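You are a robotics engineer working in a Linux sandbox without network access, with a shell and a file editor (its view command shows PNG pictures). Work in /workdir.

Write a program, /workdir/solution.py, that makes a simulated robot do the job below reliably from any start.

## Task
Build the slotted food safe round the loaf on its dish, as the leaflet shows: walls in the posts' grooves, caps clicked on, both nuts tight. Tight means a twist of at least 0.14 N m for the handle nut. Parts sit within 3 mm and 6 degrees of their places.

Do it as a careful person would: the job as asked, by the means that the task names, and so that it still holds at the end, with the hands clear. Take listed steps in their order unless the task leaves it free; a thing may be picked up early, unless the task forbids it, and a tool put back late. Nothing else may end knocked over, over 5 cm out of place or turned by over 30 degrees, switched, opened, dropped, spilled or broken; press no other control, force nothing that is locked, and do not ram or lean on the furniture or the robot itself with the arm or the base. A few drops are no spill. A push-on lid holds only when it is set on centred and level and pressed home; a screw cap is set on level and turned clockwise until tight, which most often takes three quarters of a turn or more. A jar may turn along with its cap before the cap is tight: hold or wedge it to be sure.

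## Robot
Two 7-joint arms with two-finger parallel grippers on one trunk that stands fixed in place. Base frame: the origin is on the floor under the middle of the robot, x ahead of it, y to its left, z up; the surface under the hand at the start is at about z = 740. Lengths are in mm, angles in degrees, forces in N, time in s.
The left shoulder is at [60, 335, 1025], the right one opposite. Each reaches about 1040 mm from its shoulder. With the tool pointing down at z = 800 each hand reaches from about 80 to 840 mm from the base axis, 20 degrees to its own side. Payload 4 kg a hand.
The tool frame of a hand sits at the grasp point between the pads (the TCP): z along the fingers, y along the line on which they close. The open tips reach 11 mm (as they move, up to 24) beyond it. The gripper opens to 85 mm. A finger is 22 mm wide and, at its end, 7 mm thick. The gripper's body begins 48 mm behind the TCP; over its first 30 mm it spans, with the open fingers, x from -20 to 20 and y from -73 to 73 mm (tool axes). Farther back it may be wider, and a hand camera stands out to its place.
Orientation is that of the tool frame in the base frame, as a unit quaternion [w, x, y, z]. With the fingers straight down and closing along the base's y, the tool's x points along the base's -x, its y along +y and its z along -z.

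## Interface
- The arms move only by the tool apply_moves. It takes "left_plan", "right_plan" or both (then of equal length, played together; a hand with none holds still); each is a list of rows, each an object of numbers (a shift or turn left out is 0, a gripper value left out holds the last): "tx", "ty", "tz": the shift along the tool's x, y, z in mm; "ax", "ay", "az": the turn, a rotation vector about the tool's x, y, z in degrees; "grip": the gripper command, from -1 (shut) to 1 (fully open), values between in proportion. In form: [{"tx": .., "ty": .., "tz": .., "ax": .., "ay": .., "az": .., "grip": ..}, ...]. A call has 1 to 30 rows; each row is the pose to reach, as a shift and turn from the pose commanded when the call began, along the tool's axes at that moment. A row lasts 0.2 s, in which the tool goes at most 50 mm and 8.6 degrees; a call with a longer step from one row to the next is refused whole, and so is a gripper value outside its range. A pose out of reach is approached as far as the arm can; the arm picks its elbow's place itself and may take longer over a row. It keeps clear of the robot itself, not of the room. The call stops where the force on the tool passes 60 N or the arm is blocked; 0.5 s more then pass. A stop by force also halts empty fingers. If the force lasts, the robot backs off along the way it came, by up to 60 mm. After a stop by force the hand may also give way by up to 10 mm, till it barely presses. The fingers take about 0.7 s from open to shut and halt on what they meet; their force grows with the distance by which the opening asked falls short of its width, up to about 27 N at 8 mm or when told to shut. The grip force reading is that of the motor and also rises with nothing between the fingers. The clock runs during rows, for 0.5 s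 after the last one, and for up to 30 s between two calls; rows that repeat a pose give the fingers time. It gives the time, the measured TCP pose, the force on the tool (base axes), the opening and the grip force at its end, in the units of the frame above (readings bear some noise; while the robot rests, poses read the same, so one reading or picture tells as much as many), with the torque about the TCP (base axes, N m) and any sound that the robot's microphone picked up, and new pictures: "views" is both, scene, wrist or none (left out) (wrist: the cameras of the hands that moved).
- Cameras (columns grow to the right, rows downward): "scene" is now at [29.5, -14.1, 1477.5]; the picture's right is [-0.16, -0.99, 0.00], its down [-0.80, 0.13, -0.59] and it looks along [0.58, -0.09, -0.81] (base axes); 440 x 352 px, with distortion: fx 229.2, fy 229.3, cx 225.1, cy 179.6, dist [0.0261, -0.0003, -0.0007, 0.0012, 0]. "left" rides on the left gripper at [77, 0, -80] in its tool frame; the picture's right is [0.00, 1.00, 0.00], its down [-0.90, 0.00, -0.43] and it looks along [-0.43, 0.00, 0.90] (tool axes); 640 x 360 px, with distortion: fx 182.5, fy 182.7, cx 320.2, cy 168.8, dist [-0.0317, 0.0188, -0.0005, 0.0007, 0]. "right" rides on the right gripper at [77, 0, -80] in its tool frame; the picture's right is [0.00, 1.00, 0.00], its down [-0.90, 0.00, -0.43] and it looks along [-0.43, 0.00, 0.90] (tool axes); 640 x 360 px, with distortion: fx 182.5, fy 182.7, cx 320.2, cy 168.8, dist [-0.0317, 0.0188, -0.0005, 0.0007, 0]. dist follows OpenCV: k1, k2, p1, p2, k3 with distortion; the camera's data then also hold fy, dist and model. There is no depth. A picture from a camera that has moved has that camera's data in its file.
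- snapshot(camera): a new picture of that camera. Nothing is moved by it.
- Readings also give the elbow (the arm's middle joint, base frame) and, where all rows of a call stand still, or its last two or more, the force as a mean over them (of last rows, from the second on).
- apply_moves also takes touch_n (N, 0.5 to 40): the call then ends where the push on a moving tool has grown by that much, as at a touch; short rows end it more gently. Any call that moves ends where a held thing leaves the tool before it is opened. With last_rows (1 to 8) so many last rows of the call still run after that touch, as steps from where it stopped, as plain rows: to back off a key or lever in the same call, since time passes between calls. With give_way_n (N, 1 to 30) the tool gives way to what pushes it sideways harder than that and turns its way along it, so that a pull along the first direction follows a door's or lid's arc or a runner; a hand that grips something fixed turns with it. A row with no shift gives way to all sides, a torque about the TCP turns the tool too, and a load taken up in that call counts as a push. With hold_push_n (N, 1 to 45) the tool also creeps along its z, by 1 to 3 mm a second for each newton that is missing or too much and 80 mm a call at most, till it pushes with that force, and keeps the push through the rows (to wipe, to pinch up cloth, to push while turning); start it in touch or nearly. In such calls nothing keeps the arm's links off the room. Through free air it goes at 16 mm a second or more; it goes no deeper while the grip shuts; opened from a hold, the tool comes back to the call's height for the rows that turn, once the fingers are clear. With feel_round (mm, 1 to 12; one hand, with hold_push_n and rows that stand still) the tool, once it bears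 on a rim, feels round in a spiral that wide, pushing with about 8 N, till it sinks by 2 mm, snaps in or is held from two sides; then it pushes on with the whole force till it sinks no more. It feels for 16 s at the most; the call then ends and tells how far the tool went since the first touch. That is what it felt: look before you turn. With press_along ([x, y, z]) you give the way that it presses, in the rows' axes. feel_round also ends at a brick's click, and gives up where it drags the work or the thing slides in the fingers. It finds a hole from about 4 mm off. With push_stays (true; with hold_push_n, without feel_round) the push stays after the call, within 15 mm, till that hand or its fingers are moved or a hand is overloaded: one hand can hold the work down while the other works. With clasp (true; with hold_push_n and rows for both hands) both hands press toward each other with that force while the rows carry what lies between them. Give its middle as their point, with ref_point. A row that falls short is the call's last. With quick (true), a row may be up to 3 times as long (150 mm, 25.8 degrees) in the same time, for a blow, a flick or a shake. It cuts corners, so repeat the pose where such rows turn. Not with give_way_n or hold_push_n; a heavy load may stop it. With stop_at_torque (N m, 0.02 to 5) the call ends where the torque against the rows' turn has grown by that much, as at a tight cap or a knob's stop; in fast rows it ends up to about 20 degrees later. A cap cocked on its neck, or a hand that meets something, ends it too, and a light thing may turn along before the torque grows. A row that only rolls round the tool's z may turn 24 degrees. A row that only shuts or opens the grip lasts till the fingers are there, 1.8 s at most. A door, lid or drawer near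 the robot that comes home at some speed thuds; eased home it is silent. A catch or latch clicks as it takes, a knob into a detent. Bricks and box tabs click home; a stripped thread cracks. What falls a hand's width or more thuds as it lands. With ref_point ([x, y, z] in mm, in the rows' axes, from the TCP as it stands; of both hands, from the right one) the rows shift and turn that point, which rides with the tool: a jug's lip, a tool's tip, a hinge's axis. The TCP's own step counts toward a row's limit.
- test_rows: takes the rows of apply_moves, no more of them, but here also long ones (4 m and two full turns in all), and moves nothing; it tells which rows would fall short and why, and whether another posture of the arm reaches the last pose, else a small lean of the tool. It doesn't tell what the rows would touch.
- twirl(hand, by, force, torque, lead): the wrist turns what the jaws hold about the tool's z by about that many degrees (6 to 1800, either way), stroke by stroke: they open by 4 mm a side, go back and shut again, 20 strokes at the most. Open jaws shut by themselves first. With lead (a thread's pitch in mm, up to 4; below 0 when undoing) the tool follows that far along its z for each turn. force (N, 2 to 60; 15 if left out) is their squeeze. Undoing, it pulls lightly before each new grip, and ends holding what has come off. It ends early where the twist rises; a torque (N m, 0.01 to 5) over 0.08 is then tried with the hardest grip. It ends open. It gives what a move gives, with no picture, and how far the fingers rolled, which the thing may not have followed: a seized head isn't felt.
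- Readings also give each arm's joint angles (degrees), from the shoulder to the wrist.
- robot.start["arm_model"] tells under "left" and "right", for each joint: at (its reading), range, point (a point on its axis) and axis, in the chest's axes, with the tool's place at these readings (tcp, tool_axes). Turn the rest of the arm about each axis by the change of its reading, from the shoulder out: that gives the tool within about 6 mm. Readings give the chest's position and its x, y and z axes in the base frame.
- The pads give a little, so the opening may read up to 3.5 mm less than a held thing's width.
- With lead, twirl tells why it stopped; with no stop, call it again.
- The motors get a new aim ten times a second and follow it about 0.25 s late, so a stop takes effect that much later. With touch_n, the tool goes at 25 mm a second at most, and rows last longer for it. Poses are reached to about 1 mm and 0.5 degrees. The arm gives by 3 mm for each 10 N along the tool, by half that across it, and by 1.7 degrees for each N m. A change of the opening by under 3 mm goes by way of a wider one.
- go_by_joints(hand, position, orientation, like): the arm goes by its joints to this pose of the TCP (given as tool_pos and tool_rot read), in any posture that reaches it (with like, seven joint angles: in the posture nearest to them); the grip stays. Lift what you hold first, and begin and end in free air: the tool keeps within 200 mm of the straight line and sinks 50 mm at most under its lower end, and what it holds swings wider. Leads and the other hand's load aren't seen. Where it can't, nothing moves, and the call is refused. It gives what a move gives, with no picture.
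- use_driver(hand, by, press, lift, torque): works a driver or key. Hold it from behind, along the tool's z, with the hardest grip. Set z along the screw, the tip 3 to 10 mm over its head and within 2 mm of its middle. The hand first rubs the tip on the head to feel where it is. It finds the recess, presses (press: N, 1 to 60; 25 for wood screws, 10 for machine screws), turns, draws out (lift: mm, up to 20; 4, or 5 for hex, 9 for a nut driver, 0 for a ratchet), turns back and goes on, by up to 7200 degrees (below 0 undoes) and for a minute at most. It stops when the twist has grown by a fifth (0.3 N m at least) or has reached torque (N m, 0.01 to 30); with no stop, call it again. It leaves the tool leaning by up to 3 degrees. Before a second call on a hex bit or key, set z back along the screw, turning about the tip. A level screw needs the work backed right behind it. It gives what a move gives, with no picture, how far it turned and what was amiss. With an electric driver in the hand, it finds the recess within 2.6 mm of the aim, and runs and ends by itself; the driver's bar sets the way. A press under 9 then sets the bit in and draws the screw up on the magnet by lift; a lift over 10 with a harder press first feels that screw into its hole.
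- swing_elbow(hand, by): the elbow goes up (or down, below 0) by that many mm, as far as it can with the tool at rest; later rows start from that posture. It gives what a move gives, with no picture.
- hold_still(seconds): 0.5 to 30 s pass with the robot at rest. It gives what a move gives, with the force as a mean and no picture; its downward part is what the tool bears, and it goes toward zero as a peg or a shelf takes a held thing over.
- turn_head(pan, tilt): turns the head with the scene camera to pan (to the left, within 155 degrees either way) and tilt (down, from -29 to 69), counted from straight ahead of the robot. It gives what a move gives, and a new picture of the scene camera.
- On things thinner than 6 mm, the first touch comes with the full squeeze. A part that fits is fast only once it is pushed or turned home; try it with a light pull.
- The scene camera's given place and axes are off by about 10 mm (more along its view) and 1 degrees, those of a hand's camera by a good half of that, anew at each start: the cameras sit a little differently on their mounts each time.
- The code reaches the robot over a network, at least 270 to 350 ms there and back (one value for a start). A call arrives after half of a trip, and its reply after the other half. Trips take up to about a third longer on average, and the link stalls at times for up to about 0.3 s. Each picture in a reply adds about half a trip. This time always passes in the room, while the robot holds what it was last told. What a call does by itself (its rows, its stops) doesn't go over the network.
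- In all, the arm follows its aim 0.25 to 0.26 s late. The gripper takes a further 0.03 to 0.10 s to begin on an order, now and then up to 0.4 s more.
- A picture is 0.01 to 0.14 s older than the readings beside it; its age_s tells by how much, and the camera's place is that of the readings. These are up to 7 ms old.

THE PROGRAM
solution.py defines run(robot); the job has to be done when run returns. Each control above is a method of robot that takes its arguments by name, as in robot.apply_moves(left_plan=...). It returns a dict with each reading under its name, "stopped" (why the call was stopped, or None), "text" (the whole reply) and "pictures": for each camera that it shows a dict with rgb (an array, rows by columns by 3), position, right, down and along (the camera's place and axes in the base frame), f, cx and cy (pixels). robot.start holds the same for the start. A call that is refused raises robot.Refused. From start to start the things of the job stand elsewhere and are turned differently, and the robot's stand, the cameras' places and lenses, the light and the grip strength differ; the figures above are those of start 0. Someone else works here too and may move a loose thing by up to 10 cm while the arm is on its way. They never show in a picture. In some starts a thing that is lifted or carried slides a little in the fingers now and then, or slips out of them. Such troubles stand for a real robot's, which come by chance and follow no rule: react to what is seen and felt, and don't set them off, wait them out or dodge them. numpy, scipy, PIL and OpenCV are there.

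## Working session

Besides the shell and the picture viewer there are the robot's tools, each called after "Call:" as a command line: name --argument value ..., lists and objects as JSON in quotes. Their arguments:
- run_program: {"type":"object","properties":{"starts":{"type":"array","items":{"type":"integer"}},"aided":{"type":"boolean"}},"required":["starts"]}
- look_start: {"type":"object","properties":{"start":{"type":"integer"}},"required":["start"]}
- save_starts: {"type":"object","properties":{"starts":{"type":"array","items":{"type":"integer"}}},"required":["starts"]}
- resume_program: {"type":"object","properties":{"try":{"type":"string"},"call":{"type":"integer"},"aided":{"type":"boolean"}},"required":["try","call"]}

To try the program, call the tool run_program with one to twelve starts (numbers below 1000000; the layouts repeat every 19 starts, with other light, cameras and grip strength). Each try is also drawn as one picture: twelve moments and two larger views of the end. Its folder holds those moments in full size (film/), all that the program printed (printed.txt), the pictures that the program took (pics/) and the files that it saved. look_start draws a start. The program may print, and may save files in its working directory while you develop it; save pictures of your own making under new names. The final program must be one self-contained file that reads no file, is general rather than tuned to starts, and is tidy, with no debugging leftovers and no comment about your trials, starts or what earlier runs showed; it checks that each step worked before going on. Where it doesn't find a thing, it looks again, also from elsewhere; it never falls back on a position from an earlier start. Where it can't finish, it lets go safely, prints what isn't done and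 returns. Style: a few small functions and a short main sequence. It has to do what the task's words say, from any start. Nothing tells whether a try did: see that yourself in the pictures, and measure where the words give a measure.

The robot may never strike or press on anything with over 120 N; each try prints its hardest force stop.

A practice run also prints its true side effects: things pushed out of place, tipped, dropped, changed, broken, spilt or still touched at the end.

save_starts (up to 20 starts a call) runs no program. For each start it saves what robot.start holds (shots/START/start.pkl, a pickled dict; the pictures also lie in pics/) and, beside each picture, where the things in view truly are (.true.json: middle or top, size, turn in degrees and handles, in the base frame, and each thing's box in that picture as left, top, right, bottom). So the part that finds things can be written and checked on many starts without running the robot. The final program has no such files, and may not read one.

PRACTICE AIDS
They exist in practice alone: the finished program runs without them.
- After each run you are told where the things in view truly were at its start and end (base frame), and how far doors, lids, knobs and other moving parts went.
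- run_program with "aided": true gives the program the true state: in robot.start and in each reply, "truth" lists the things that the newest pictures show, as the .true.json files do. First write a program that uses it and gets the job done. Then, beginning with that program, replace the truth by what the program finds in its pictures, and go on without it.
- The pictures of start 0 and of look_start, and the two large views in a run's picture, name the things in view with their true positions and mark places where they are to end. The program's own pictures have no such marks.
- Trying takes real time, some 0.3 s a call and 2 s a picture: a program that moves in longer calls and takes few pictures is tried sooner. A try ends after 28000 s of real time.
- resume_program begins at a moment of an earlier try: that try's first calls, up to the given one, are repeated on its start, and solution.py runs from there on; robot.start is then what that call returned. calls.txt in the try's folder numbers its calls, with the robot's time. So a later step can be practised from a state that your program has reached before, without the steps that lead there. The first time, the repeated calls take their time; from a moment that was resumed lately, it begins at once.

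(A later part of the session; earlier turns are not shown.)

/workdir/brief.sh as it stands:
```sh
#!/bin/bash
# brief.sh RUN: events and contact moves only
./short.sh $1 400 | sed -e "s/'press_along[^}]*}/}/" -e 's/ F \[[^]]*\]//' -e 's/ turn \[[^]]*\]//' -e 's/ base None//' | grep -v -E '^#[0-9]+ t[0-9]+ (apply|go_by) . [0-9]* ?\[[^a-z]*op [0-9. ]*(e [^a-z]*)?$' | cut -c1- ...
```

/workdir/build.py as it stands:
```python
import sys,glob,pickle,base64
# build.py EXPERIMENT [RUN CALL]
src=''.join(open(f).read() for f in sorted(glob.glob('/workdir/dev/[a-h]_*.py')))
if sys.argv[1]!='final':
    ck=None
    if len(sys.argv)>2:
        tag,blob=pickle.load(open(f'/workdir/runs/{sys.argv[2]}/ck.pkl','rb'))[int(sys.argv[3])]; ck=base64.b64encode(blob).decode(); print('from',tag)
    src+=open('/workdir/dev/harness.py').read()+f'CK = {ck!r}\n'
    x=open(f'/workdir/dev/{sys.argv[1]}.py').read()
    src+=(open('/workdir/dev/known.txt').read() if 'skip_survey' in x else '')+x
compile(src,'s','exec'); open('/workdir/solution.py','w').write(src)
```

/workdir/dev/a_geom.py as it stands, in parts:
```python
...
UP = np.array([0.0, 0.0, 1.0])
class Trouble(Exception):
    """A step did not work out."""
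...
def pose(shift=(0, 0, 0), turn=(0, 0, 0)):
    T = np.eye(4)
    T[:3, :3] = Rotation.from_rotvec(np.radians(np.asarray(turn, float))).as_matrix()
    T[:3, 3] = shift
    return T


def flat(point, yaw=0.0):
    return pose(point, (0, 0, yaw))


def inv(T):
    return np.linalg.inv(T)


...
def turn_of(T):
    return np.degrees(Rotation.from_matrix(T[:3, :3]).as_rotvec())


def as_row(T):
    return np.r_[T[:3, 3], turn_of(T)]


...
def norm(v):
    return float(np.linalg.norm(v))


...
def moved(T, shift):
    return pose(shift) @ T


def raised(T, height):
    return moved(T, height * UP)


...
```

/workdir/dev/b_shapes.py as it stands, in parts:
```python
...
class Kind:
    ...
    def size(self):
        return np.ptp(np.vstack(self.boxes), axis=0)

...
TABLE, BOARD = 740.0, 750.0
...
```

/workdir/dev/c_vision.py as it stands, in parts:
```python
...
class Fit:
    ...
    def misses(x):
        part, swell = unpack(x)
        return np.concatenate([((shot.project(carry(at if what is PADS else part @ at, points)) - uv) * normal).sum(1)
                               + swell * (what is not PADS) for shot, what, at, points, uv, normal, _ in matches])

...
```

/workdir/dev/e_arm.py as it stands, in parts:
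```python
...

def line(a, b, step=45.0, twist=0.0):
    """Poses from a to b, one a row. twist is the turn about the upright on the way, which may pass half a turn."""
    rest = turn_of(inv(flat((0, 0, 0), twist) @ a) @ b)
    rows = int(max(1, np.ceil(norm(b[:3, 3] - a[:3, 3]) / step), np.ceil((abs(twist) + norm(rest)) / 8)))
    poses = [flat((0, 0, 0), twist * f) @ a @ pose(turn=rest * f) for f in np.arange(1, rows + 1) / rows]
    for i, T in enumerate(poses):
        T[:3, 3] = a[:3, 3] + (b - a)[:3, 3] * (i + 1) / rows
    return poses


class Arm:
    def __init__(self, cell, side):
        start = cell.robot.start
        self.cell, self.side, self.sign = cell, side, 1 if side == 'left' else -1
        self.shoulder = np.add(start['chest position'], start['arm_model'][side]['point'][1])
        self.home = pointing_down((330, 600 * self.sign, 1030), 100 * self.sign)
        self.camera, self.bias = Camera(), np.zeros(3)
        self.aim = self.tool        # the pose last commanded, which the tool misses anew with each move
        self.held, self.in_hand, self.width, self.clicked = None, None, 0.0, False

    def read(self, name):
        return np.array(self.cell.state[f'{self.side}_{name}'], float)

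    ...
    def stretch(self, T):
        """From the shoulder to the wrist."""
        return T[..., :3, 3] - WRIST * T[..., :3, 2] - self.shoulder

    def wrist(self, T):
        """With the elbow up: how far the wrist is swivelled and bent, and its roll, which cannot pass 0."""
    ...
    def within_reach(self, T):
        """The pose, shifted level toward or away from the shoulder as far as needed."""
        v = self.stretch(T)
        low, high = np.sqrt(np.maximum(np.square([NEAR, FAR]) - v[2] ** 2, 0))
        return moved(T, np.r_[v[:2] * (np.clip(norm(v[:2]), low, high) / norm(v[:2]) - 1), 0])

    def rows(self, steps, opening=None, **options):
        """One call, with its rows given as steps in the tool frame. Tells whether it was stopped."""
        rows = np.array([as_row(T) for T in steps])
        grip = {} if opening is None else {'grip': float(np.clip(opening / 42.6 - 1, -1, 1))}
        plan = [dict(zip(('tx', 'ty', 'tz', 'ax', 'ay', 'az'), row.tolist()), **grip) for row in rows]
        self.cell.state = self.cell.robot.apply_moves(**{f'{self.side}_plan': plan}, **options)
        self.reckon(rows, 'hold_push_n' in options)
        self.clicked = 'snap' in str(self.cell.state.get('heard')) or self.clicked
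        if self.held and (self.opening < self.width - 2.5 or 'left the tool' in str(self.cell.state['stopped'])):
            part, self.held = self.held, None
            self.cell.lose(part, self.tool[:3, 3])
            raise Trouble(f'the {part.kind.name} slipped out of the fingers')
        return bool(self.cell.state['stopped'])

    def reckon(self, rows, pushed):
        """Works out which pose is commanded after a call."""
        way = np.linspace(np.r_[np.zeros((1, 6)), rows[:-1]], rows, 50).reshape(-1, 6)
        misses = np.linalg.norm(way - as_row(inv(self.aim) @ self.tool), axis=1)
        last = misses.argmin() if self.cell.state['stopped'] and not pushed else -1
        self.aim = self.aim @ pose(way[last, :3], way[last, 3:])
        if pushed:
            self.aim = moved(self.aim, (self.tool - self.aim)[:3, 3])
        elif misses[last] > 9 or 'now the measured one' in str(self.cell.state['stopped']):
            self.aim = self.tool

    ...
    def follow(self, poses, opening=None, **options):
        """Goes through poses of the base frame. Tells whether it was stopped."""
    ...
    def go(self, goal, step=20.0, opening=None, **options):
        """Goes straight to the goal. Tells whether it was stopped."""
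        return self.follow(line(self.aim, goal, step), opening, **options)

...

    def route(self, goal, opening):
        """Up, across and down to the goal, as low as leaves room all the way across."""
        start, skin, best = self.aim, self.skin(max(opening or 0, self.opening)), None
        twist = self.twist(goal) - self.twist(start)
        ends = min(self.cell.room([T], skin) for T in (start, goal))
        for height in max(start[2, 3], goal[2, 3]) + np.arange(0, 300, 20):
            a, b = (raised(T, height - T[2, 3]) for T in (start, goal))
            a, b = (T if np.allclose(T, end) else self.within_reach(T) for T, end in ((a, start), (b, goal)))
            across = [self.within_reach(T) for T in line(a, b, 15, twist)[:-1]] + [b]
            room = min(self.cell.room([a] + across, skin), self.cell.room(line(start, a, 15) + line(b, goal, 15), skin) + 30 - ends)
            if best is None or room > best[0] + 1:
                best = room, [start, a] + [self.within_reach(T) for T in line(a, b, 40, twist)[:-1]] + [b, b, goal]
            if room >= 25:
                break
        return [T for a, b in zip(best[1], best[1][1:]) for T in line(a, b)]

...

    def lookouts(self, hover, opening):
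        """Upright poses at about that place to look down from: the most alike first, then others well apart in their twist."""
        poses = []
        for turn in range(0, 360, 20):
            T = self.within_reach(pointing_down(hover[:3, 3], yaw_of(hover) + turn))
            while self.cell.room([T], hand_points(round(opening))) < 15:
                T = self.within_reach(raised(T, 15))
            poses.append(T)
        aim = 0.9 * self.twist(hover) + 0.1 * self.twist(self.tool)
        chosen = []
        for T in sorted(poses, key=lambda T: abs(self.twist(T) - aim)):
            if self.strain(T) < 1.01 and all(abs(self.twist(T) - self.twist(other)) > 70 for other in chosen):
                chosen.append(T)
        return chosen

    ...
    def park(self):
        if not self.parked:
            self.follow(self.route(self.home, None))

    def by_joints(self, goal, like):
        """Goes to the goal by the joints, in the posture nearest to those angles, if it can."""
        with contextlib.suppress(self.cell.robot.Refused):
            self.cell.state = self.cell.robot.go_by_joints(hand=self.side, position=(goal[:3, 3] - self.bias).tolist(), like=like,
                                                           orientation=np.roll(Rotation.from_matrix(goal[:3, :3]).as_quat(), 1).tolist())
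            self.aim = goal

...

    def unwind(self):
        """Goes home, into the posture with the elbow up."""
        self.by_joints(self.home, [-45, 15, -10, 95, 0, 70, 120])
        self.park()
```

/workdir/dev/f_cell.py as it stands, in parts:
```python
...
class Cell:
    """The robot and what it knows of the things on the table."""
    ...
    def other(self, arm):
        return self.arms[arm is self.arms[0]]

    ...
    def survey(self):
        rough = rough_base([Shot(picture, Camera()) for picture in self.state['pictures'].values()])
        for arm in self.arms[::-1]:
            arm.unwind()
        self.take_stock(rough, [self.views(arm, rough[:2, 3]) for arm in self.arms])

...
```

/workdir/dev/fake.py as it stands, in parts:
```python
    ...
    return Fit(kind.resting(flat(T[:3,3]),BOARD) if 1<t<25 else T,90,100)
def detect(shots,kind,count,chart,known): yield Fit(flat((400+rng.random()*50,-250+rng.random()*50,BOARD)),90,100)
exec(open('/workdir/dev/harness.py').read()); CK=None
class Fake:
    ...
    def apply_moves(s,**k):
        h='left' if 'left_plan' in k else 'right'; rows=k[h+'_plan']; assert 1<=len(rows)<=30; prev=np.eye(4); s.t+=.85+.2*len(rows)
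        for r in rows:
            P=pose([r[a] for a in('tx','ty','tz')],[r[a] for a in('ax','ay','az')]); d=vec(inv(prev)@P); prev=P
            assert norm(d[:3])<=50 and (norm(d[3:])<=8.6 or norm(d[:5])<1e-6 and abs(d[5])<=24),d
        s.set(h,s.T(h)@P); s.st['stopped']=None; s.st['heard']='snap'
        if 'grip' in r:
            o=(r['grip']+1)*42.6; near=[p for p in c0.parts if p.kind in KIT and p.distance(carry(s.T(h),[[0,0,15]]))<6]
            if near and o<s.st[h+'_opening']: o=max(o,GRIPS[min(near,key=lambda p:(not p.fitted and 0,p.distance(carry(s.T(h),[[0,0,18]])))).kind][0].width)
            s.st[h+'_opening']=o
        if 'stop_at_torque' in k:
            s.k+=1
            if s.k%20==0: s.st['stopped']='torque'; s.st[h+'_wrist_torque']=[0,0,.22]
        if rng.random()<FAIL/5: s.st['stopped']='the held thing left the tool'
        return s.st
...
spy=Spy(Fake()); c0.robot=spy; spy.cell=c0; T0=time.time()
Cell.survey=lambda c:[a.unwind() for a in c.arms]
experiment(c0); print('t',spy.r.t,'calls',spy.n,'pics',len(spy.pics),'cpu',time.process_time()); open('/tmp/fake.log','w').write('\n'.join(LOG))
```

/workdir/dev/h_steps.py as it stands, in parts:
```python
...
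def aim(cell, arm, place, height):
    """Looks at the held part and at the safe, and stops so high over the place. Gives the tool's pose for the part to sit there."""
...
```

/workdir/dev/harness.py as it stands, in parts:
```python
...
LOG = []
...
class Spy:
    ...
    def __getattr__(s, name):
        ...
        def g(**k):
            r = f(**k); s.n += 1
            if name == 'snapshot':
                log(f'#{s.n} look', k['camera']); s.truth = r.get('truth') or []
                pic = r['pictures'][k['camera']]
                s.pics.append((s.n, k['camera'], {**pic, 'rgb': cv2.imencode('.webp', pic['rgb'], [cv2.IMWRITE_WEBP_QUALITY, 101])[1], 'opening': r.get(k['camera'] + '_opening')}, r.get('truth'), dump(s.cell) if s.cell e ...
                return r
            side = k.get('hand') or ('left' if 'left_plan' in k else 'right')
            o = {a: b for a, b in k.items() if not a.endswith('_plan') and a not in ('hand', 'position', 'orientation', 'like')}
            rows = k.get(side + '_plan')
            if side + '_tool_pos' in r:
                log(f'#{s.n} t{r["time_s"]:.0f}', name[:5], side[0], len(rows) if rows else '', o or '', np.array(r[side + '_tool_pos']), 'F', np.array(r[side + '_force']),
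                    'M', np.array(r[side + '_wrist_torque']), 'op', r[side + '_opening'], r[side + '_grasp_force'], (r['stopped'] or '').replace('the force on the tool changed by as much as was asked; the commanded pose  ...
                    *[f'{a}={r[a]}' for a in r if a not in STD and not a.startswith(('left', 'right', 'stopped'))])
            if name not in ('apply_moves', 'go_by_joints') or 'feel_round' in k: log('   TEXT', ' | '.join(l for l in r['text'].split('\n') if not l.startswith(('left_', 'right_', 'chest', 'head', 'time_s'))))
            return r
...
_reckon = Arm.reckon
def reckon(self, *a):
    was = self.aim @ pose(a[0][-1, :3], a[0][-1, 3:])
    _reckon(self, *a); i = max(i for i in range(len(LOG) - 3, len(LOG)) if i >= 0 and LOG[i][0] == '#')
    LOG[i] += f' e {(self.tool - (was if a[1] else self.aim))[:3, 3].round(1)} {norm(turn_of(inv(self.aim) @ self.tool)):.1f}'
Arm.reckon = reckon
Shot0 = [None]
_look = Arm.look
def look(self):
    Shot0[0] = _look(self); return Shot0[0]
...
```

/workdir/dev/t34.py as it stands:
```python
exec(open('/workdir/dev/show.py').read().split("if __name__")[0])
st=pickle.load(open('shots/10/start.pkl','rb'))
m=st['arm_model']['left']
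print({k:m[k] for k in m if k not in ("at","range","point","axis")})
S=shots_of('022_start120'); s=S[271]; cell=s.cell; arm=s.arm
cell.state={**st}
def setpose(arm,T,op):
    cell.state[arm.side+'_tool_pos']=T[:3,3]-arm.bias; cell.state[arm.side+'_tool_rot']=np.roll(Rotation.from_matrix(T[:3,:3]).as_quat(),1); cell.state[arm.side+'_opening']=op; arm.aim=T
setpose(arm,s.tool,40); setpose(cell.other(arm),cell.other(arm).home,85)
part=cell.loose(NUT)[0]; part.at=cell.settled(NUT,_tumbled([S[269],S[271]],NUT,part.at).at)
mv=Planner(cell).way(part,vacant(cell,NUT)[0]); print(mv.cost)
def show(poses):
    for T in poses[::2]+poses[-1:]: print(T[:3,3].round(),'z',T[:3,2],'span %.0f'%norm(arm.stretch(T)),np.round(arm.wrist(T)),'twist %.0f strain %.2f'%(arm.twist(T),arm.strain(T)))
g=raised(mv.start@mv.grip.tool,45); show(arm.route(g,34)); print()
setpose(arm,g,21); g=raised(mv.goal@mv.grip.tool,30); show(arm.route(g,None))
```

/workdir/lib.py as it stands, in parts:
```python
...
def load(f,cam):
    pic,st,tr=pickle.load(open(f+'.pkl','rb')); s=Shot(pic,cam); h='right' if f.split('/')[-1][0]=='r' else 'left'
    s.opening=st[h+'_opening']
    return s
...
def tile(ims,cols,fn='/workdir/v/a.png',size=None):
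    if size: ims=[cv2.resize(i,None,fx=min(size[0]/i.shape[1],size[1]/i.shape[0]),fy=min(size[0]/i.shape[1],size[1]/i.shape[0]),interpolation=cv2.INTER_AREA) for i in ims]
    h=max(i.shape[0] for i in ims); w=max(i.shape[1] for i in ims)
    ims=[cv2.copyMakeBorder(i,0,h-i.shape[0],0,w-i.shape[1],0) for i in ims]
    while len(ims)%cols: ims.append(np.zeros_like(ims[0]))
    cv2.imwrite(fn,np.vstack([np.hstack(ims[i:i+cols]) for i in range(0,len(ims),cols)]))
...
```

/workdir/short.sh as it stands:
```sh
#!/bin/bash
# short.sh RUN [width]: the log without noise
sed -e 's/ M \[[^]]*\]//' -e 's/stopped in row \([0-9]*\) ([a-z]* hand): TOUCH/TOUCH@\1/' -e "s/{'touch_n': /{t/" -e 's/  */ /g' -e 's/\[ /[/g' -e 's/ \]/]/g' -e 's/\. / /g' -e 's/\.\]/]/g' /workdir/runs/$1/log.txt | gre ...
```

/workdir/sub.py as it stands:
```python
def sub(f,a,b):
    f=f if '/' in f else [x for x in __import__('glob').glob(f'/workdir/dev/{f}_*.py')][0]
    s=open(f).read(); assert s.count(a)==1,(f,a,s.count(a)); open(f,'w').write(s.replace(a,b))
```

```bash
cd /workdir && cat > /tmp/e.py <<'E'
from sub import sub
s=open('/workdir/dev/e_arm.py').read()
a=s.index('def line(a, b'); b=s.index('class Arm:')
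sub('e',s[a:b],'''def line(a, b, step=45.0, turn=8.0):
    """Poses from a to b, one a row."""
    rest = turn_of(inv(a) @ b)
    rows = int(max(1, np.ceil(norm(b[:3, 3] - a[:3, 3]) / step), np.ceil(norm(rest) / turn)))
    return [moved(a @ pose(turn=rest * f), (b - a)[:3, 3] * f) for f in np.arange(1, rows + 1) / rows]


def thinned(poses, step, turn):
    """As few of the poses as keep each row within these limits."""
    kept = poses[:1]
    for T, after in zip(poses[1:], poses[2:]):
        ahead = as_row(inv(kept[-1]) @ after)
        if norm(ahead[:3]) > step or norm(ahead[3:]) > turn:
            kept.append(T)
    return kept + poses[-1:]


''')
a=s.index('    def route(self'); b=s.index('    def lookouts(')
sub('e',s[a:b],'''    def sweep(self, a, b):
        """Poses from a to b, on which the tool keeps toward the upright and the wrist does not roll past its stop."""
        f = np.linspace(0, 1, 120)[:, None]
        z = a[:3, 2] + (b - a)[:3, 2] * f - UP * 2 * f * (1 - f) * norm((b - a)[:3, 2])
        y = np.cross(z, (1, 0, 0))
        y, z = (v / np.linalg.norm(v, axis=1, keepdims=True) for v in (y, z))
        poses = np.tile(np.eye(4), (len(f), 1, 1))
        poses[:, :3] = np.stack([np.cross(y, z), y, z, a[:3, 3] + (b - a)[:3, 3] * f], -1)
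        rolls = self.wrist(poses)[2] - np.linspace(self.wrist(a)[2], self.wrist(b)[2], len(f))
        return [T @ pose(turn=(0, 0, roll)) for T, roll in zip(poses, rolls)]

    def route(self, goal, opening, turn):
        """Up, across and down to the goal, as low as leaves room all the way across."""
        start, skin, best = self.aim, self.skin(max(opening or 0, self.opening)), None
        sweep = self.sweep(start, goal)
        checks, rows = thinned(sweep, 15, 8), thinned(sweep, 42, turn - 0.5)
        ends = min(self.cell.room([T], skin) for T in (start, goal))

        def aloft(poses):
            lifted = [raised(T, height - T[2, 3]) for T in poses]
            return [T if np.allclose(T, start) or np.allclose(T, goal) else self.within_reach(T) for T in lifted]

        for height in max(start[2, 3], goal[2, 3]) + np.arange(0, 300, 20):
            across = aloft(checks)
            a, b = across[0], across[-1]
            room = min(self.cell.room(across, skin), self.cell.room(line(start, a, 15) + line(b, goal, 15), skin) + 30 - ends)
            if best is None or room > best[0] + 1:
                best = room, [start] + aloft(rows) + [b, goal, goal]
            if room >= 25:
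                break
        return [T for a, b in zip(best[1], best[1][1:]) for T in line(a, b, 48, turn)]

    def is_at(self, goal, within):
        return norm(as_row(inv(self.tool) @ goal)) < within

    def proceed(self, goal, opening=None):
        """Goes by the route, an empty hand turning faster. Tells whether it got there."""
        return not self.follow(self.route(goal, opening, 8 if self.held else 15), opening, quick=not self.held) and self.is_at(goal, 8)

    def travel(self, goal, opening=None):
        self.cell.other(self).park()
        if self.is_at(goal, 4) and abs(self.opening - (opening or self.opening)) < 2:
            return
        if not self.proceed(goal, opening) and (self.cell.state['stopped'] or not self.unwind(goal).proceed(goal, opening)):
            raise Trouble(f'the {self.side} hand did not get through: {self.cell.state["stopped"]}')

''')
sub('e','''            self.follow(self.route(self.home, None))
''','''            self.proceed(self.home) or self.unwind(self.home)
''')
sub('e','''    def unwind(self):
        """Goes home, into the posture with the elbow up."""
        self.by_joints(self.home, [-45, 15, -10, 95, 0, 70, 120])
        self.park()
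''','''    def unwind(self, goal):
        """Rises, and goes by the joints to high above the goal, into the posture with the elbow up."""
        height = HIGH + (self.held.kind.size[2] if self.held else 0)
        if self.aim[2, 3] < height - 30:
            self.go(self.within_reach(raised(self.aim, height - self.aim[2, 3])), 45)
        over = self.within_reach(raised(goal, max(height - goal[2, 3], 0)))
        self.by_joints(over, [-np.degrees(np.arctan2(*self.stretch(over)[1::-1])), 15, -10, 95, 0, 70, 120])
        return self
''')
sub('e','''265.0
''','''265.0
HIGH = 1030.0
''')
sub('e','600 * self.sign, 1030)','600 * self.sign, HIGH)')
sub('e','''        self.reckon(rows, 'hold_push_n' in options)
''','''        short = self.reckon(rows, 'hold_push_n' in options)
''')
sub('e','''        return bool(self.cell.state['stopped'])
''','''        return bool(self.cell.state['stopped']) or short
''')
sub('e','''"""Works out which pose is commanded after a call."""''','''"""Works out which pose is commanded after a call. Tells whether the arm fell short."""''')
sub('e','''            self.aim = self.tool

    def jaws''','''            self.aim = self.tool
        return misses[last] > 9 and not pushed

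    def jaws''')
sub('f','''            arm.unwind()
''','''            arm.unwind(arm.home).park()
''')
h='/workdir/dev/harness.py'
sub(h,"    _reckon(self, *a); i =","    short = _reckon(self, *a); i =")
sub(h,"""{norm(turn_of(inv(self.aim) @ self.tool)):.1f}'
""","""{norm(turn_of(inv(self.aim) @ self.tool)):.1f}'
    j = self.read('joint angles')
    if short or abs(j[2]) > 75 or abs(j[4]) > 95 or j[5] < 0: LOG[i] += f' JOINTS {j.round()} model {np.round(self.wrist(self.tool))} short {short}'
    return short
""")
sub(h,"if not a.endswith('_plan') and a not in ('hand',","if not a.endswith('_plan') and a not in ('quick', 'hand',")
f='/workdir/dev/fake.py'
sub(f,"norm(d[3:])<=8.6 or","norm(d[3:])<=(25 if k.get('quick') else 8.6) or")
sub(f,"a.unwind()","a.unwind(a.home)")
sub(f,"known): yield Fit(flat((400+rng.random()*50,-250+rng.random()*50,BOARD)),90,100)","known): return [Fit(flat((400+rng.random()*50,-250+rng.random()*50,BOARD)),90,100)]")
sub('/workdir/dev/t34.py','arm.route(g,34)','arm.route(g,34,15)'); sub('/workdir/dev/t34.py','arm.route(g,None)','arm.route(g,None,8)')
E
PYTHONPATH=/workdir python3 /tmp/e.py; grep -n 'unwind' dev/*.py | grep -v '^dev/[a-h]_'; python3 dev/t34.py | tail -n +2; python3 dev/fake.py 6 2>&1 | tail -3; grep -h -m3 'joint angles' -A0 runs/016_start120/printed.txt | head -2
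```

```text
dev/fake.py:38:Cell.survey=lambda c:[a.unwind(a.home) for a in c.arms]
dev/mk3.py:13:    for arm in cell.arms[::-1]: arm.unwind()
dev/x6.py:2:    for arm in cell.arms[::-1]: arm.unwind()
dev/z_survey.py:14:        arm.unwind(); print(cell.state['time_s'],arm.read('tool_pos'),arm.read('joint angles'))
1.5615432462950158
[611. 382. 832.] z [ 0.  0. -1.] span 568 [  0.  55. 335.] twist 340 strain 0.89
[611. 384. 832.] z [-0.   -0.08 -1.  ] span 572 [  5.  56. 303.] twist 311 strain 0.00
[611. 387. 832.] z [-0.   -0.14 -0.99] span 576 [  9.  58. 273.] twist 283 strain 0.00
[611. 389. 832.] z [-0.01 -0.2  -0.98] span 580 [ 13.  59. 244.] twist 256 strain 0.00
[611. 391. 832.] z [-0.01 -0.26 -0.97] span 584 [ 16.  61. 214.] twist 228 strain 0.00
[611. 393. 832.] z [-0.01 -0.32 -0.95] span 590 [ 20.  64. 184.] twist 200 strain 0.00
[611. 395. 832.] z [-0.02 -0.4  -0.92] span 597 [ 24.  67. 155.] twist 173 strain 0.00
[610. 398. 832.] z [-0.02 -0.48 -0.87] span 606 [ 28.  71. 125.] twist 146 strain 0.00
[610. 400. 832.] z [-0.03 -0.59 -0.81] span 618 [33. 77. 95.] twist 119 strain 0.00
[610. 402. 832.] z [-0.03 -0.72 -0.7 ] span 635 [39. 85. 65.] twist 93 strain 0.00
[610. 404. 832.] z [-0.04 -0.83 -0.56] span 654 [45. 94. 41.] twist 71 strain 0.26
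[610. 404. 808.] z [-0.04 -0.83 -0.56] span 655 [44. 92. 39.] twist 69 strain 0.31
[610. 404. 808.] z [-0.04 -0.83 -0.56] span 655 [44. 92. 39.] twist 69 strain 0.31

[610. 404. 828.] z [-0.04 -0.83 -0.56] span 654 [44. 93. 40.] twist 70 strain 0.27
[609. 386. 828.] z [-0.03 -0.79 -0.61] span 638 [43. 88. 54.] twist 82 strain 0.00
[608. 369. 828.] z [-0.03 -0.76 -0.65] span 624 [43. 84. 67.] twist 93 strain 0.00
[607. 351. 828.] z [-0.03 -0.73 -0.68] span 611 [42. 80. 81.] twist 104 strain 0.00
[605. 334. 828.] z [-0.03 -0.7  -0.71] span 599 [42. 76. 94.] twist 116 strain 0.00
[604. 316. 828.] z [-0.02 -0.68 -0.74] span 589 [ 41.  73. 108.] twist 127 strain 0.00
[603. 299. 828.] z [-0.02 -0.65 -0.76] span 580 [ 41.  70. 121.] twist 138 strain 0.00
[602. 281. 828.] z [-0.02 -0.63 -0.77] span 572 [ 41.  67. 135.] twist 149 strain 0.00
[601. 264. 828.] z [-0.02 -0.62 -0.79] span 565 [ 41.  65. 148.] twist 161 strain 0.00
[599. 246. 828.] z [-0.01 -0.6  -0.8 ] span 559 [ 42.  63. 162.] twist 172 strain 0.00
[598. 228. 828.] z [-0.01 -0.59 -0.81] span 554 [ 42.  61. 175.] twist 183 strain 0.00
[597. 211. 828.] z [-0.01 -0.58 -0.81] span 550 [ 42.  59. 189.] twist 195 strain 0.00
[596. 193. 828.] z [-0.01 -0.58 -0.82] span 546 [ 43.  58. 202.] twist 206 strain 0.00
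[595. 176. 828.] z [-0.   -0.57 -0.82] span 544 [ 44.  56. 216.] twist 218 strain 0.00
[593. 158. 828.] z [-0.   -0.57 -0.82] span 541 [ 44.  55. 229.] twist 229 strain 0.00
[592. 143. 828.] z [-0.   -0.57 -0.82] span 540 [ 45.  54. 241.] twist 240 strain 0.00
[592. 143. 806.] z [-0.   -0.57 -0.82] span 538 [ 47.  52. 239.] twist 237 strain 0.00
[592. 143. 806.] z [-0.   -0.57 -0.82] span 538 [ 47.  52. 239.] twist 237 strain 0.00
t 937.9000000000015 calls 434 pics 82 cpu 27.036681375
```

```bash
cd /workdir && cat > dev/t35.py <<'E'
exec(open('/workdir/lib.py').read())
class R: pass
r=R(); r.start=pickle.load(open('shots/10/start.pkl','rb')); cell=Cell(r)
print(np.round(r.start['arm_model']['right']['axis'],2).tolist(), r.start['arm_model']['right']['at'])
c,pics=pickle.load(open('/workdir/data/10.pkl','rb'))
for h,p,st in pics:
    cell.state=st; arm=cell.arms[h=='left']; T=arm.tool; v=arm.stretch(T)
    print(h,np.round(st[h+'_joint angles']),'az',round(np.degrees(np.arctan2(v[1],v[0]))),np.round(arm.wrist(T)))
E
python3 dev/t35.py
```

```text
[[0.0, 0.0, 1.0], [-0.03, 1.0, 0.0], [-0.36, -0.01, -0.93], [-0.59, 0.78, 0.22], [-0.76, -0.63, 0.19], [-0.64, 0.77, 0.0], [-0.0, -0.0, 1.0]] [1.75, 20.96, -37.29, 84.17, 12.74, 79.06, 140.4]
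right [-36.   6. -19.  99.   2.  75. 166.] az -17 [  0.  74. 348.]
right [ -9.  10. -36.  97.   6.  75. 137.] az 23 [  0.  75. 322.]
right [  7.  36. -32.  83.  20.  67. 123.] az 27 [  0.  65. 318.]
right [ 14.  28. -12.  92.   7.  60.  52.] az 23 [  0.  60. 237.]
right [ 18.  26.   4.  71.  -2.  82. -14.] az 16 [  0.  82. 164.]
right [-9. 26.  9. 72. -4. 82. 17.] az -13 [  0.  82. 193.]
left [-50.   9. -63. 101.   9.  75. 136.] az -6 [ 0. 75. 36.]
left [  1.  27. -60.  85.  24.  81. 104.] az -39 [ 0. 77. 54.]
left [ 16.  50. -51.  65.  37.  80. 103.] az -39 [ 0. 73. 54.]
left [ 18.  40. -32.  77.  21.  69.  29.] az -36 [  0.  67. 135.]
left [ 22.  35. -14.  58.   8.  88. -34.] az -29 [  0.  88. 210.]
left [ -6.  25. -14.  75.   6.  81.  -7.] az -3 [  0.  81. 183.]
```

```bash
cd /workdir && cat > /tmp/e.py <<'E'
from sub import sub
sub('e','''        self.by_joints(over, [-np.degrees(np.arctan2(*self.stretch(over)[1::-1])), 15, -10, 95, 0, 70, 120])
''','''        bearing = np.degrees(np.arctan2(*self.stretch(over)[1::-1]))
        self.by_joints(over, [-self.sign * bearing, 15, -10, 90, 0, 70, self.sign * (180 - self.wrist(over)[2])])
''')
sub('/workdir/dev/x6.py','arm.unwind()','arm.unwind(arm.home).park()')
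E
PYTHONPATH=/workdir python3 /tmp/e.py; python3 build.py x9 020_start120 231
```

```text
from roof
```

Call:
resume_program --try "020_start120" --call 231 --aided true

```text
start 120: the program ran to its end; ended at 2250 s after 982 calls; force stops 0; side effects: none; picture: runs/023_start120/film.png
truly, at the start (base frame, mm): cake dish middle [397.0, -270.0, 758.0], turned -86.0 degrees; carrot cake loaf middle [480.0, -486.0, 770.0], turned 47.0 degrees; corner post middle [387.0, 30.0, 792.0], turned -90.0 degrees; corner post middle [387.0, -28.0, 792.0], turned -180.0 degrees; corner post middle [387.0, -86.0, 792.0], turned 90.0 degrees; corner post middle [387.0, -144.0, 792.0], turned 0.0 degrees; slotted wall middle [369.0, 270.0, 792.0], turned -90.0 degrees; slotted wall middle [414.0, 270.0, 792.0], turned -90.0 degrees; slotted wall middle [459.0, 270.0, 792.0], turned -90.0 degrees; slotted wall middle [504.0, 270.0, 792.0], turned -90.0 degrees; slotted roof middle [587.0, -305.0, 761.0], turned -87.0 degrees; bow handle middle [542.0, 69.0, 776.0], turned -9.0 degrees; rod cap middle [721.0, 374.0, 748.0], turned 81.0 degrees; rod cap middle [721.0, 198.0, 748.0], turned 130.0 degrees; rod cap middle [477.0, 402.0, 748.0], turned 154.0 degrees; rod cap middle [358.0, 73.0, 758.0], turned -35.0 degrees
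truly, at the end (base frame, mm): cake dish middle [598.0, -60.0, 770.0], turned -81.0 degrees; carrot cake loaf middle [598.0, -62.0, 786.0], turned -80.0 degrees; corner post middle [512.0, 2.0, 804.0], turned -81.0 degrees; corner post middle [685.0, -121.0, 804.0], turned 98.0 degrees; corner post middle [660.0, 27.0, 804.0], turned -173.0 degrees; corner post middle [537.0, -146.0, 804.0], turned 10.0 degrees; slotted wall middle [672.0, -48.0, 804.0], turned -80.0 degrees; slotted wall middle [611.0, -134.0, 804.0], turned -170.0 degrees; slotted wall middle [585.0, 15.0, 804.0], turned 10.0 degrees; slotted wall middle [524.0, -73.0, 804.0], turned -80.0 degrees; slotted roof middle [599.0, -60.0, 858.0], turned -80.0 degrees; bow handle middle [600.0, -60.0, 877.0], turned 100.0 degrees; rod cap middle [721.0, 374.0, 748.0], turned 81.0 degrees; rod cap middle [477.0, 402.0, 748.0], turned 154.0 degrees; handle nut middle [588.0, 1.0, 869.0], turned -136.0 degrees; handle nut middle [610.0, -121.0, 863.0], turned 128.0 degrees
Trouble: a nut does not get tight
Trouble: a nut does not get tight
Trouble: a nut does not get tight
Trouble: a nut does not get tight
Trouble: a nut does not get tight
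Not done: nut (a nut does not get tight)
```

```bash
cd /workdir; ./brief.sh 023_start120 190 | grep -v '^ fit' | head -60
```

```text
SIGHT handle left 1.03 [542.7 69 750.2]
 VS handle [-0.1 0 -0.5 -0.2 0 0]
TAKE handle left 0.66 grip 0.50 [541.9 69 750] tilt 0.00 lean 15.00 -> [0 -0 101 0 0 180] lean 15.00
#240 t591 apply l 11 {t6} [541.9 72.6 808.2] op 24.70 0.00 e [-0.6 -0.3 0.4] 0.1
#245 t602 apply l 4 {t3} [569.1 -73.2 934.1] op 11.50 22.90 e [0.1 -0.8 -0.9] 0.4
 VS handle [0.2 -0.6 -1.8 0.4 0.4 1] base [0.8 -0.6 -0 0.7 0 0]
 off [0.08 -0.77]
#246 t606 apply l 19 {t2.5} [568.9 -73.2 921.7] op 11.50 23.20 e [-0.1 -0.8 0.2] 0.4
#247 t609 apply l 9 {t6} [569.2 -72.8 909.4] op 12.00 23.00 TOUCH@8 e [0.2 -0.4 -0] 0.5
HEIGHT -0.61 off [0.18 -0.37]
 VS handle [-0.4 0.2 -0.5 0.5 0 0] base [0.6 -0.8 -0 0.5 0 0]
== CK 250 handle wall 64 cpu 2
SIGHT nut left 0.47 [538.4 249.4 750]
 tumbled nut share 0.74 104 mid [538 249.1 756.5] was [538.4 249.4 756] tilt 0.00 yaw 0.00
 VS nut [0 0.1 0 0 0 0]
TAKE nut left 0.47 grip 0.00 [538 249.1 750] tilt 0.00 lean 0.00 -> [62 0 113 0 0 180] lean 0.00
#255 t625 apply l 10 {t6} [537.5 249.5 776.8] op 33.60 0.20 e [-0.5 -0.1 0.3] 0.4
#261 t637 apply l 4 {t3} [573.1 -9.5 903.3] op 21.50 23.00 e [-0 -0.2 -0.4] 0.1
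 VS nut [0.5 -0.7 -0.5 0 1.4 0] base [0.9 -0.9 -0 0.7 0 0]
 off [-0.03 -0.2]
#262 t640 apply l 12 {t6} [572.9 -9 889.8] op 21.50 22.90 TOUCH@11 e [-0.2 0.3 0] 0.2
HEIGHT -0.36 off [-0.23 0.3]
 VS nut [-0.1 -0.7 -0.3 0 0 0] base [0.4 -0.7 -0 0.6 0 0]
== CK 265 nut wall 111 cpu 4
SIGHT nut None inf [610.1 381.9 740]
 tumbled nut share 0.99 77 mid [609.3 384.1 749.8] was [610.1 381.9 746] tilt 91.03 yaw -21.39
 VS nut [-0.7 -0.9 0.5 0 91 90]
TAKE nut left 1.56 grip 1.00 [608.8 378.1 750.6] tilt 91.03 lean 56.10 -> STOP [202 -18 0 -0 -0 -180] lean 35.00
#272 t665 apply l 11 {t6} [609.8 405.1 763.2] op 33.50 0.00 e [-0.3 0.7 0.6] 0.3
SET_DOWN [592.3 130.2 750]
#277 t678 apply l 2 {t3} [591 144.4 797.4] op 20.30 22.70 e [-1.1 0.2 0.9] 0.2
#278 t681 apply l 13 {t6} [591.6 143.5 777.3] op 20.30 23.40 TOUCH@11 e [-0.5 -0.7 -0] 0.2
== CK 280 nut wall 167 cpu 7
SIGHT nut right 1.06 [592.3 130.2 750]
#281 t690 apply l 19 [352 561.6 1029.2] op 33.70 0.00 e [0.2 -0.4 -0.6] 0.2 JOINTS [-92 39 -91 96 37 86 67] model [2 73 72] short False
#282 t693 apply l 6 [331.2 599.8 1029.6] op 33.70 0.10 e [1.4 -0.7 -0.2] 0.2 JOINTS [-96 43 -95 95 42 89 80] model [0 72 56] short False
 tumbled nut share 0.85 103 mid [591.6 130.8 756.2] was [592.3 130.2 756] tilt 0.00 yaw 0.00
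 VS nut [0.6 -0.2 0 0 0 0]
TAKE nut right 0.76 grip 0.54 [591.6 130.8 750] tilt 0.00 lean 12.00 -> [-62 0 113 0 0 180] lean 12.00
#289 t711 apply r 10 {t6} [589.5 126.4 778.5] op 33.60 0.00 e [0.7 -0.5 0.1] 0.2
#295 t721 apply r 4 {t3} [570.8 -139 905.2] op 21.50 23.30 e [-0.9 -0.6 0.6] 0.3
 VS nut None
 off [-0.92 -0.58]
#296 t724 apply r 12 {t6} [572 -138.3 891.6] op 21.50 22.60 TOUCH@10 e [0.3 0.1 0] 0.3
HEIGHT 0.49 off [0.28 0.12]
 VS nut None
== CK 299 nut wall 227 cpu 9
TIGHTEN [-62 0 113 0 0 180]
#303 t735 apply r 10 {t6} [571.9 -133.9 881.6] op 29.60 0.10 e [-0.3 -0.3 -1.8] 0.1
#305 t739 apply r 5 {'stop_at_torque': 0.1} [572.4 -133.9 883.2] op 21.00 13.20 e [0.2 -0.3 -0.2] 0.2
#307 t744 apply r 5 {'stop_at_torque': 0.1} [572 -133.7 883.3] op 20.60 10.00 e [-0.2 -0.1 -0.1] 0.2
#309 t749 apply r 5 {'stop_at_torque': 0.1} [571.9 -133.2 884] op 20.40 11.00 e [-0.3 0.4 0.6] 0.1
#311 t754 apply r 5 {'stop_at_torque': 0.1} [571 -133.2 883.7] op 21.10 12.80 e [-1.2 0.4 0.3] 0.0
#313 t759 apply r 5 {'stop_at_torque': 0.1} [571.7 -133.3 883.1] op 21.70 14.90 e [-0.5 0.3 -0.3] 0.3
#315 t764 apply r 5 {'stop_at_torque': 0.1} [571.7 -132.9 882.9] op 22.00 12.80 e [-0.5 0.7 -0.5] 0.1
#317 t769 apply r 5 {'stop_at_torque': 0.1} [571.1 -132.9 883.2] op 22.00 14.70 e [-1.1 0.7 -0.2] 0.1
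#319 t774 apply r 5 {'stop_at_torque': 0.1} [572.3 -132.6 883.3] op 21.60 15.00 e [0.1 1 -0.1] 0.3
#321 t778 apply r 5 {'stop_at_torque': 0.1} [571.5 -133.3 883.7] op 20.80 13.00 e [-0.7 0.3 0.3] 0.1
#323 t783 apply r 5 {'stop_at_torque': 0.1} [572.1 -132.9 883.9] op 20.50 10.60 e [-0.1 0.7 0.5] 0.3
#325 t788 apply r 5 {'stop_at_torque': 0.1} [571.6 -133.1 882.8] op 21.20 12.80 e [-0.6 0.5 -0.6] 0.1
```

```bash
cd /workdir && grep -E 'stop_at_torque|TIGHTEN|!!' runs/023_start120/log.txt | sed -e "s/{'stop_at_torque': //" -e 's/  */ /g' -e 's/stopped in row \([0-9]*\) ([a-z]* hand): /@\1 /' | cut -c1-150 | sed -n '10,62p'; grep -m2 'stop_at_torque.*stopped' runs/023_start120/log.txt
```

```text
#321 t778 apply r 5 0.1} [ 571.5 -133.3 883.7] F [0.4 0.3 0.1] M [ 0.05 -0.05 0.01] op 20.80 13.00 e [-0.7 0.3 0.3] 0.1
#323 t783 apply r 5 0.1} [ 572.1 -132.9 883.9] F [-0.8 -0.2 -0.7] M [ 0.01 0. -0.01] op 20.50 10.60 e [-0.1 0.7 0.5] 0.3
#325 t788 apply r 5 0.1} [ 571.6 -133.1 882.8] F [ 0.2 0.1 -0.5] M [ 0.07 -0.03 0.01] op 21.20 12.80 e [-0.6 0.5 -0.6] 0.1
#327 t793 apply r 5 0.1} [ 572.2 -134.1 883.6] F [-1.3 -1. 0.8] M [-0.03 0.11 0.04] op 21.50 14.50 e [-0. -0.5 0.2] 0.3
#329 t798 apply r 5 0.1} [ 571.7 -133.3 883.3] F [ 0.4 0.1 -0.4] M [ 0.05 -0.02 -0.01] op 22.10 13.50 e [-0.5 0.3 -0.1] 0.3
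#331 t802 apply r 5 0.1} [ 571.4 -132.9 883.5] F [ 1. -0.6 -0.3] M [ 0.09 0.04 -0.01] op 21.90 15.30 e [-0.8 0.7 0.1] 0.0
#334 t810 apply r 15 0.2} [ 571.8 -133.3 882.6] F [-1.5 -0.5 4.4] M [-0.04 0.07 0.01] op 21.70 22.30 e [-0.4 0.3 2.7] 0.3
#338 t820 apply r 15 0.2} [ 572.4 -133.1 882.7] F [-1.4 -0.8 5.4] M [-0.08 0.06 0.03] op 21.30 22.90 e [0.2 0.5 2.8] 0.1
#342 t829 apply r 15 0.2} [ 571.7 -133.3 882.6] F [-0.6 -0.2 5.6] M [-0.01 0.05 0.02] op 20.80 22.60 e [-0.5 0.3 2.7] 0.3
#346 t839 apply r 15 0.2} [ 572.1 -133.1 883.6] F [ 0. -0.7 4.7] M [-0.05 0.09 0.01] op 20.80 23.20 e [-0.1 0.5 3.7] 0.3
#350 t849 apply r 15 0.2} [ 571.3 -133.4 882.7] F [-1.7 -1.4 5.7] M [0.02 0.08 0.01] op 21.00 23.50 e [-0.9 0.2 2.8] 0.1
#354 t858 apply r 15 0.2} [ 571.4 -133.3 882.7] F [-0.4 -1. 5.1] M [-0.01 0.05 0.01] op 21.80 22.80 e [-0.8 0.3 2.8] 0.2 JOINTS [-11. 63. -76. 77. 60.
#358 t868 apply r 15 0.2} [ 572.3 -132.8 882.8] F [-1. 0.5 4.1] M [0. 0.09 0.02] op 21.80 22.80 e [0.1 0.8 2.9] 0.3 JOINTS [-11. 64. -78. 77. 62. 84. 
#362 t878 apply r 15 0.2} [ 572.1 -133.3 884.1] F [-2.5 -1.3 5. ] M [0.01 0.01 0.03] op 22.10 23.00 e [-0.1 0.3 4.2] 0.3 JOINTS [-11. 65. -79. 77. 63.
#366 t888 apply r 15 0.2} [ 571.9 -133. 882.4] F [-0.5 -2.1 5.5] M [-0.01 0.05 0.01] op 21.60 22.30 e [-0.3 0.6 2.5] 0.3 JOINTS [-11. 66. -81. 77. 64.
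#370 t897 apply r 15 0.2} [ 571.7 -133.3 882.7] F [-1.1 -1.3 4.9] M [-0.02 0.04 0. ] op 20.90 22.60 e [-0.5 0.3 2.8] 0.3 JOINTS [-11. 66. -82. 77. 66.
#374 t907 apply r 15 0.2} [ 572.1 -132.8 884.2] F [-0.2 0.6 6.8] M [0. 0.11 0.01] op 20.50 22.90 e [-0.1 0.8 4.3] 0.4 JOINTS [-12. 67. -83. 77. 67. 89
#378 t917 apply r 15 0.2} [ 572.5 -133.2 882.8] F [-0.7 -0.5 0.2] M [ 0.02 -0.02 0.02] op 20.60 22.40 @14 the torque grew by the amount asked; the com
#382 t924 apply r 15 0.2} [ 573.2 -134. 881.7] F [ 0.7 -1.7 0.5] M [-0.06 0.07 -0.24] op 20.60 22.60 @7 the torque grew by the amount asked; the comma
#386 t932 apply r 15 0.2} [ 572.8 -132.6 882.2] F [ 0.7 -0.4 -0.9] M [ 0.06 0.03 -0.13] op 20.20 23.00 @7 the torque grew by the amount asked; the com
#390 t939 apply r 15 0.2} [ 572.5 -132. 882.3] F [ 1.4 -0.7 0.8] M [-0.01 0.12 -0.19] op 20.70 23.20 @8 the torque grew by the amount asked; the comma
#394 t945 apply r 15 0.2} [ 572.4 -131.8 882.4] F [-0.9 -1. 0.3] M [ 0.03 0.01 -0.01] op 21.90 22.90 @3 the torque grew by the amount asked; the comma
#398 t951 apply r 15 0.2} [ 572.3 -131.6 882.3] F [-1. 0. -0.3] M [-0.02 0.06 -0.15] op 22.20 22.80 @3 the torque grew by the amount asked; the comman
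#402 t959 apply r 15 0.2} [ 572.3 -132.1 882. ] F [0.5 1.5 0.3] M [ 0.09 -0.07 -0.04] op 20.60 22.70 @8 the torque grew by the amount asked; the comma
#406 t965 apply r 15 0.2} [ 572.4 -132. 883.9] F [ 0.6 -0.1 -0.8] M [ 0.06 -0.02 -0.11] op 21.90 23.20 @4 the torque grew by the amount asked; the com
#410 t971 apply r 15 0.2} [ 571.5 -131.2 882.8] F [ 1.1 0.5 -0.1] M [ 0.01 -0.04 -0.12] op 22.20 23.30 @3 the torque grew by the amount asked; the com
#414 t977 apply r 15 0.2} [ 572.1 -131.6 882.6] F [ 0.4 -0.1 -0.7] M [ 0.01 0.02 -0.12] op 22.00 22.50 @3 the torque grew by the amount asked; the com
#418 t983 apply r 15 0.2} [ 571.3 -130.5 883.9] F [-2. -1.3 0.3] M [-0.03 0.03 -0.13] op 22.00 23.10 @3 the torque grew by the amount asked; the comma
#422 t990 apply r 15 0.2} [ 572. -130.6 884. ] F [-1.4 -0.7 -0.1] M [ 0.02 -0.08 -0.08] op 22.10 22.40 @3 the torque grew by the amount asked; the com
#426 t996 apply r 15 0.2} [ 572.2 -130.3 881.9] F [-1.7 -0.8 0.1] M [ 0.12 -0.02 -0.05] op 22.20 22.60 @3 the torque grew by the amount asked; the com
#430 t1002 apply r 15 0.2} [ 572.1 -130.1 883.7] F [-1.2 -0.5 0.8] M [ 0.06 -0.06 -0.04] op 22.20 22.30 @3 the torque grew by the amount asked; the co
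#434 t1008 apply r 15 0.2} [ 572.3 -130.2 883.9] F [ 0.1 -0.5 0. ] M [-0.03 0.08 -0.02] op 21.90 22.60 @3 the torque grew by the amount asked; the com
#438 t1014 apply r 15 0.2} [ 572.2 -129.7 882.8] F [-1.4 -1.3 0.2] M [-0.02 0. -0.13] op 22.00 23.10 @4 the torque grew by the amount asked; the comma
#442 t1020 apply r 15 0.2} [ 572.2 -129.2 882.5] F [-1. -0.3 0.5] M [-0.03 0.07 -0.03] op 22.10 23.50 @3 the torque grew by the amount asked; the comm
#446 t1026 apply r 15 0.2} [ 572.2 -129.6 882.2] F [-0.6 0.6 0.5] M [ 0.03 -0.05 -0.06] op 21.90 22.90 @3 the torque grew by the amount asked; the com
#450 t1034 apply r 15 0.2} [ 572.6 -128.5 882.3] F [ 0.1 -0.7 -0.9] M [-0.03 0.05 -0.01] op 20.50 22.60 @8 the torque grew by the amount asked; the co
#454 t1041 apply r 15 0.2} [ 573.2 -128. 882.8] F [ 0.8 -0.4 0.4] M [-0.03 0.05 -0.01] op 21.00 22.20 @9 the torque grew by the amount asked; the comm
!! TROUBLE in tighten a nut does not get tight
TIGHTEN [-62. 0. 113. 0. 0. 180.]
#468 t1069 apply r 5 0.1} [ 573.7 -130. 883.6] F [ 0. 0.2 -0.3] M [ 0.06 -0.04 -0.06] op 21.60 13.00 @2 the torque grew by the amount asked; the comma
#471 t1074 apply r 15 0.2} [ 573.4 -129.9 883.2] F [-1.9 -0.8 0.6] M [-0.07 0.01 0. ] op 21.80 23.20 @3 the torque grew by the amount asked; the comma
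#475 t1080 apply r 15 0.2} [ 574.1 -129.7 883.5] F [-2.1 -0.9 -0.4] M [-0.02 0.01 -0.1 ] op 22.10 22.30 @3 the torque grew by the amount asked; the co
#479 t1086 apply r 15 0.2} [ 574.3 -130.1 883.3] F [-1.3 -0.1 0.8] M [ 0. -0.02 -0.05] op 21.50 23.10 @3 the torque grew by the amount asked; the comm
#483 t1093 apply r 15 0.2} [ 575.4 -129. 881.6] F [0.2 0.7 0.1] M [0.06 0. 0. ] op 20.50 22.40 @8 the torque grew by the amount asked; the commanded p
#487 t1099 apply r 15 0.2} [ 575.2 -130.5 883.5] F [-0.6 -0.3 0.2] M [-0.02 -0.06 -0.08] op 21.80 22.50 @3 the torque grew by the amount asked; the co
#491 t1107 apply r 15 0.2} [ 575.5 -129.1 881.6] F [1.3 0.6 0.9] M [-0.16 0.08 -0.01] op 20.40 22.70 @8 the torque grew by the amount asked; the comma
#495 t1115 apply r 15 0.2} [ 576.1 -128.4 881.9] F [-0.2 0. 0. ] M [0.05 0.03 0.05] op 20.30 22.80 @9 the torque grew by the amount asked; the command
#499 t1121 apply r 15 0.2} [ 575.6 -129.1 883.7] F [-1.6 0.4 -1.1] M [ 0.02 0. -0.02] op 21.40 22.40 @3 the torque grew by the amount asked; the comma
#503 t1128 apply r 15 0.2} [ 575.3 -129.6 883.5] F [-1.6 -0.6 0.1] M [ 0. -0.03 -0.12] op 21.50 22.70 @3 the torque grew by the amount asked; the comm
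#507 t1134 apply r 15 0.2} [ 575.6 -129.8 883.9] F [-0.7 0.3 -0.3] M [-0.03 -0.02 -0.04] op 21.60 22.50 @3 the torque grew by the amount asked; the co
#511 t1140 apply r 15 0.2} [ 575.8 -129.7 883. ] F [-1. -0.4 0. ] M [-0.1 0.01 -0.09] op 21.60 22.70 @3 the torque grew by the amount asked; the comma
#515 t1146 apply r 15 0.2} [ 575.9 -129.6 882.9] F [ 0.2 -0.1 -0.5] M [-0.06 0.04 -0.08] op 21.60 22.40 @3 the torque grew by the amount asked; the co
#519 t1152 apply r 15 0.2} [ 576.4 -130. 883.5] F [-0.2 -2.2 0. ] M [ 0. 0.01 -0.08] op 22.00 22.60 @3 the torque grew by the amount asked; the comman
#378 t917 apply r 15 {'stop_at_torque': 0.2} [ 572.5 -133.2  882.8] F [-0.7 -0.5  0.2] M [ 0.02 -0.02  0.02] op 20.60 22.40 stopped in row 14 (right hand): the torque grew by the amount asked; the commanded pose is now the measured one e [0. 0. 0.] 0.0 JOINTS [-12.  70. -87.  77.  69.  92.  -3.] model [  0.  61. 220.] short False
#382 t924 apply r 15 {'stop_at_torque': 0.2} [ 573.2 -134.   881.7] F [ 0.7 -1.7  0.5] M [-0.06  0.07 -0.24] op 20.60 22.60 stopped in row 7 (right hand): the torque grew by the amount asked; the commanded pose is now the measured one e [0. 0. 0.] 0.0 JOINTS [-11.  73. -92.  77.  74.  96.  41.] model [  0.  61. 266.] short False
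```

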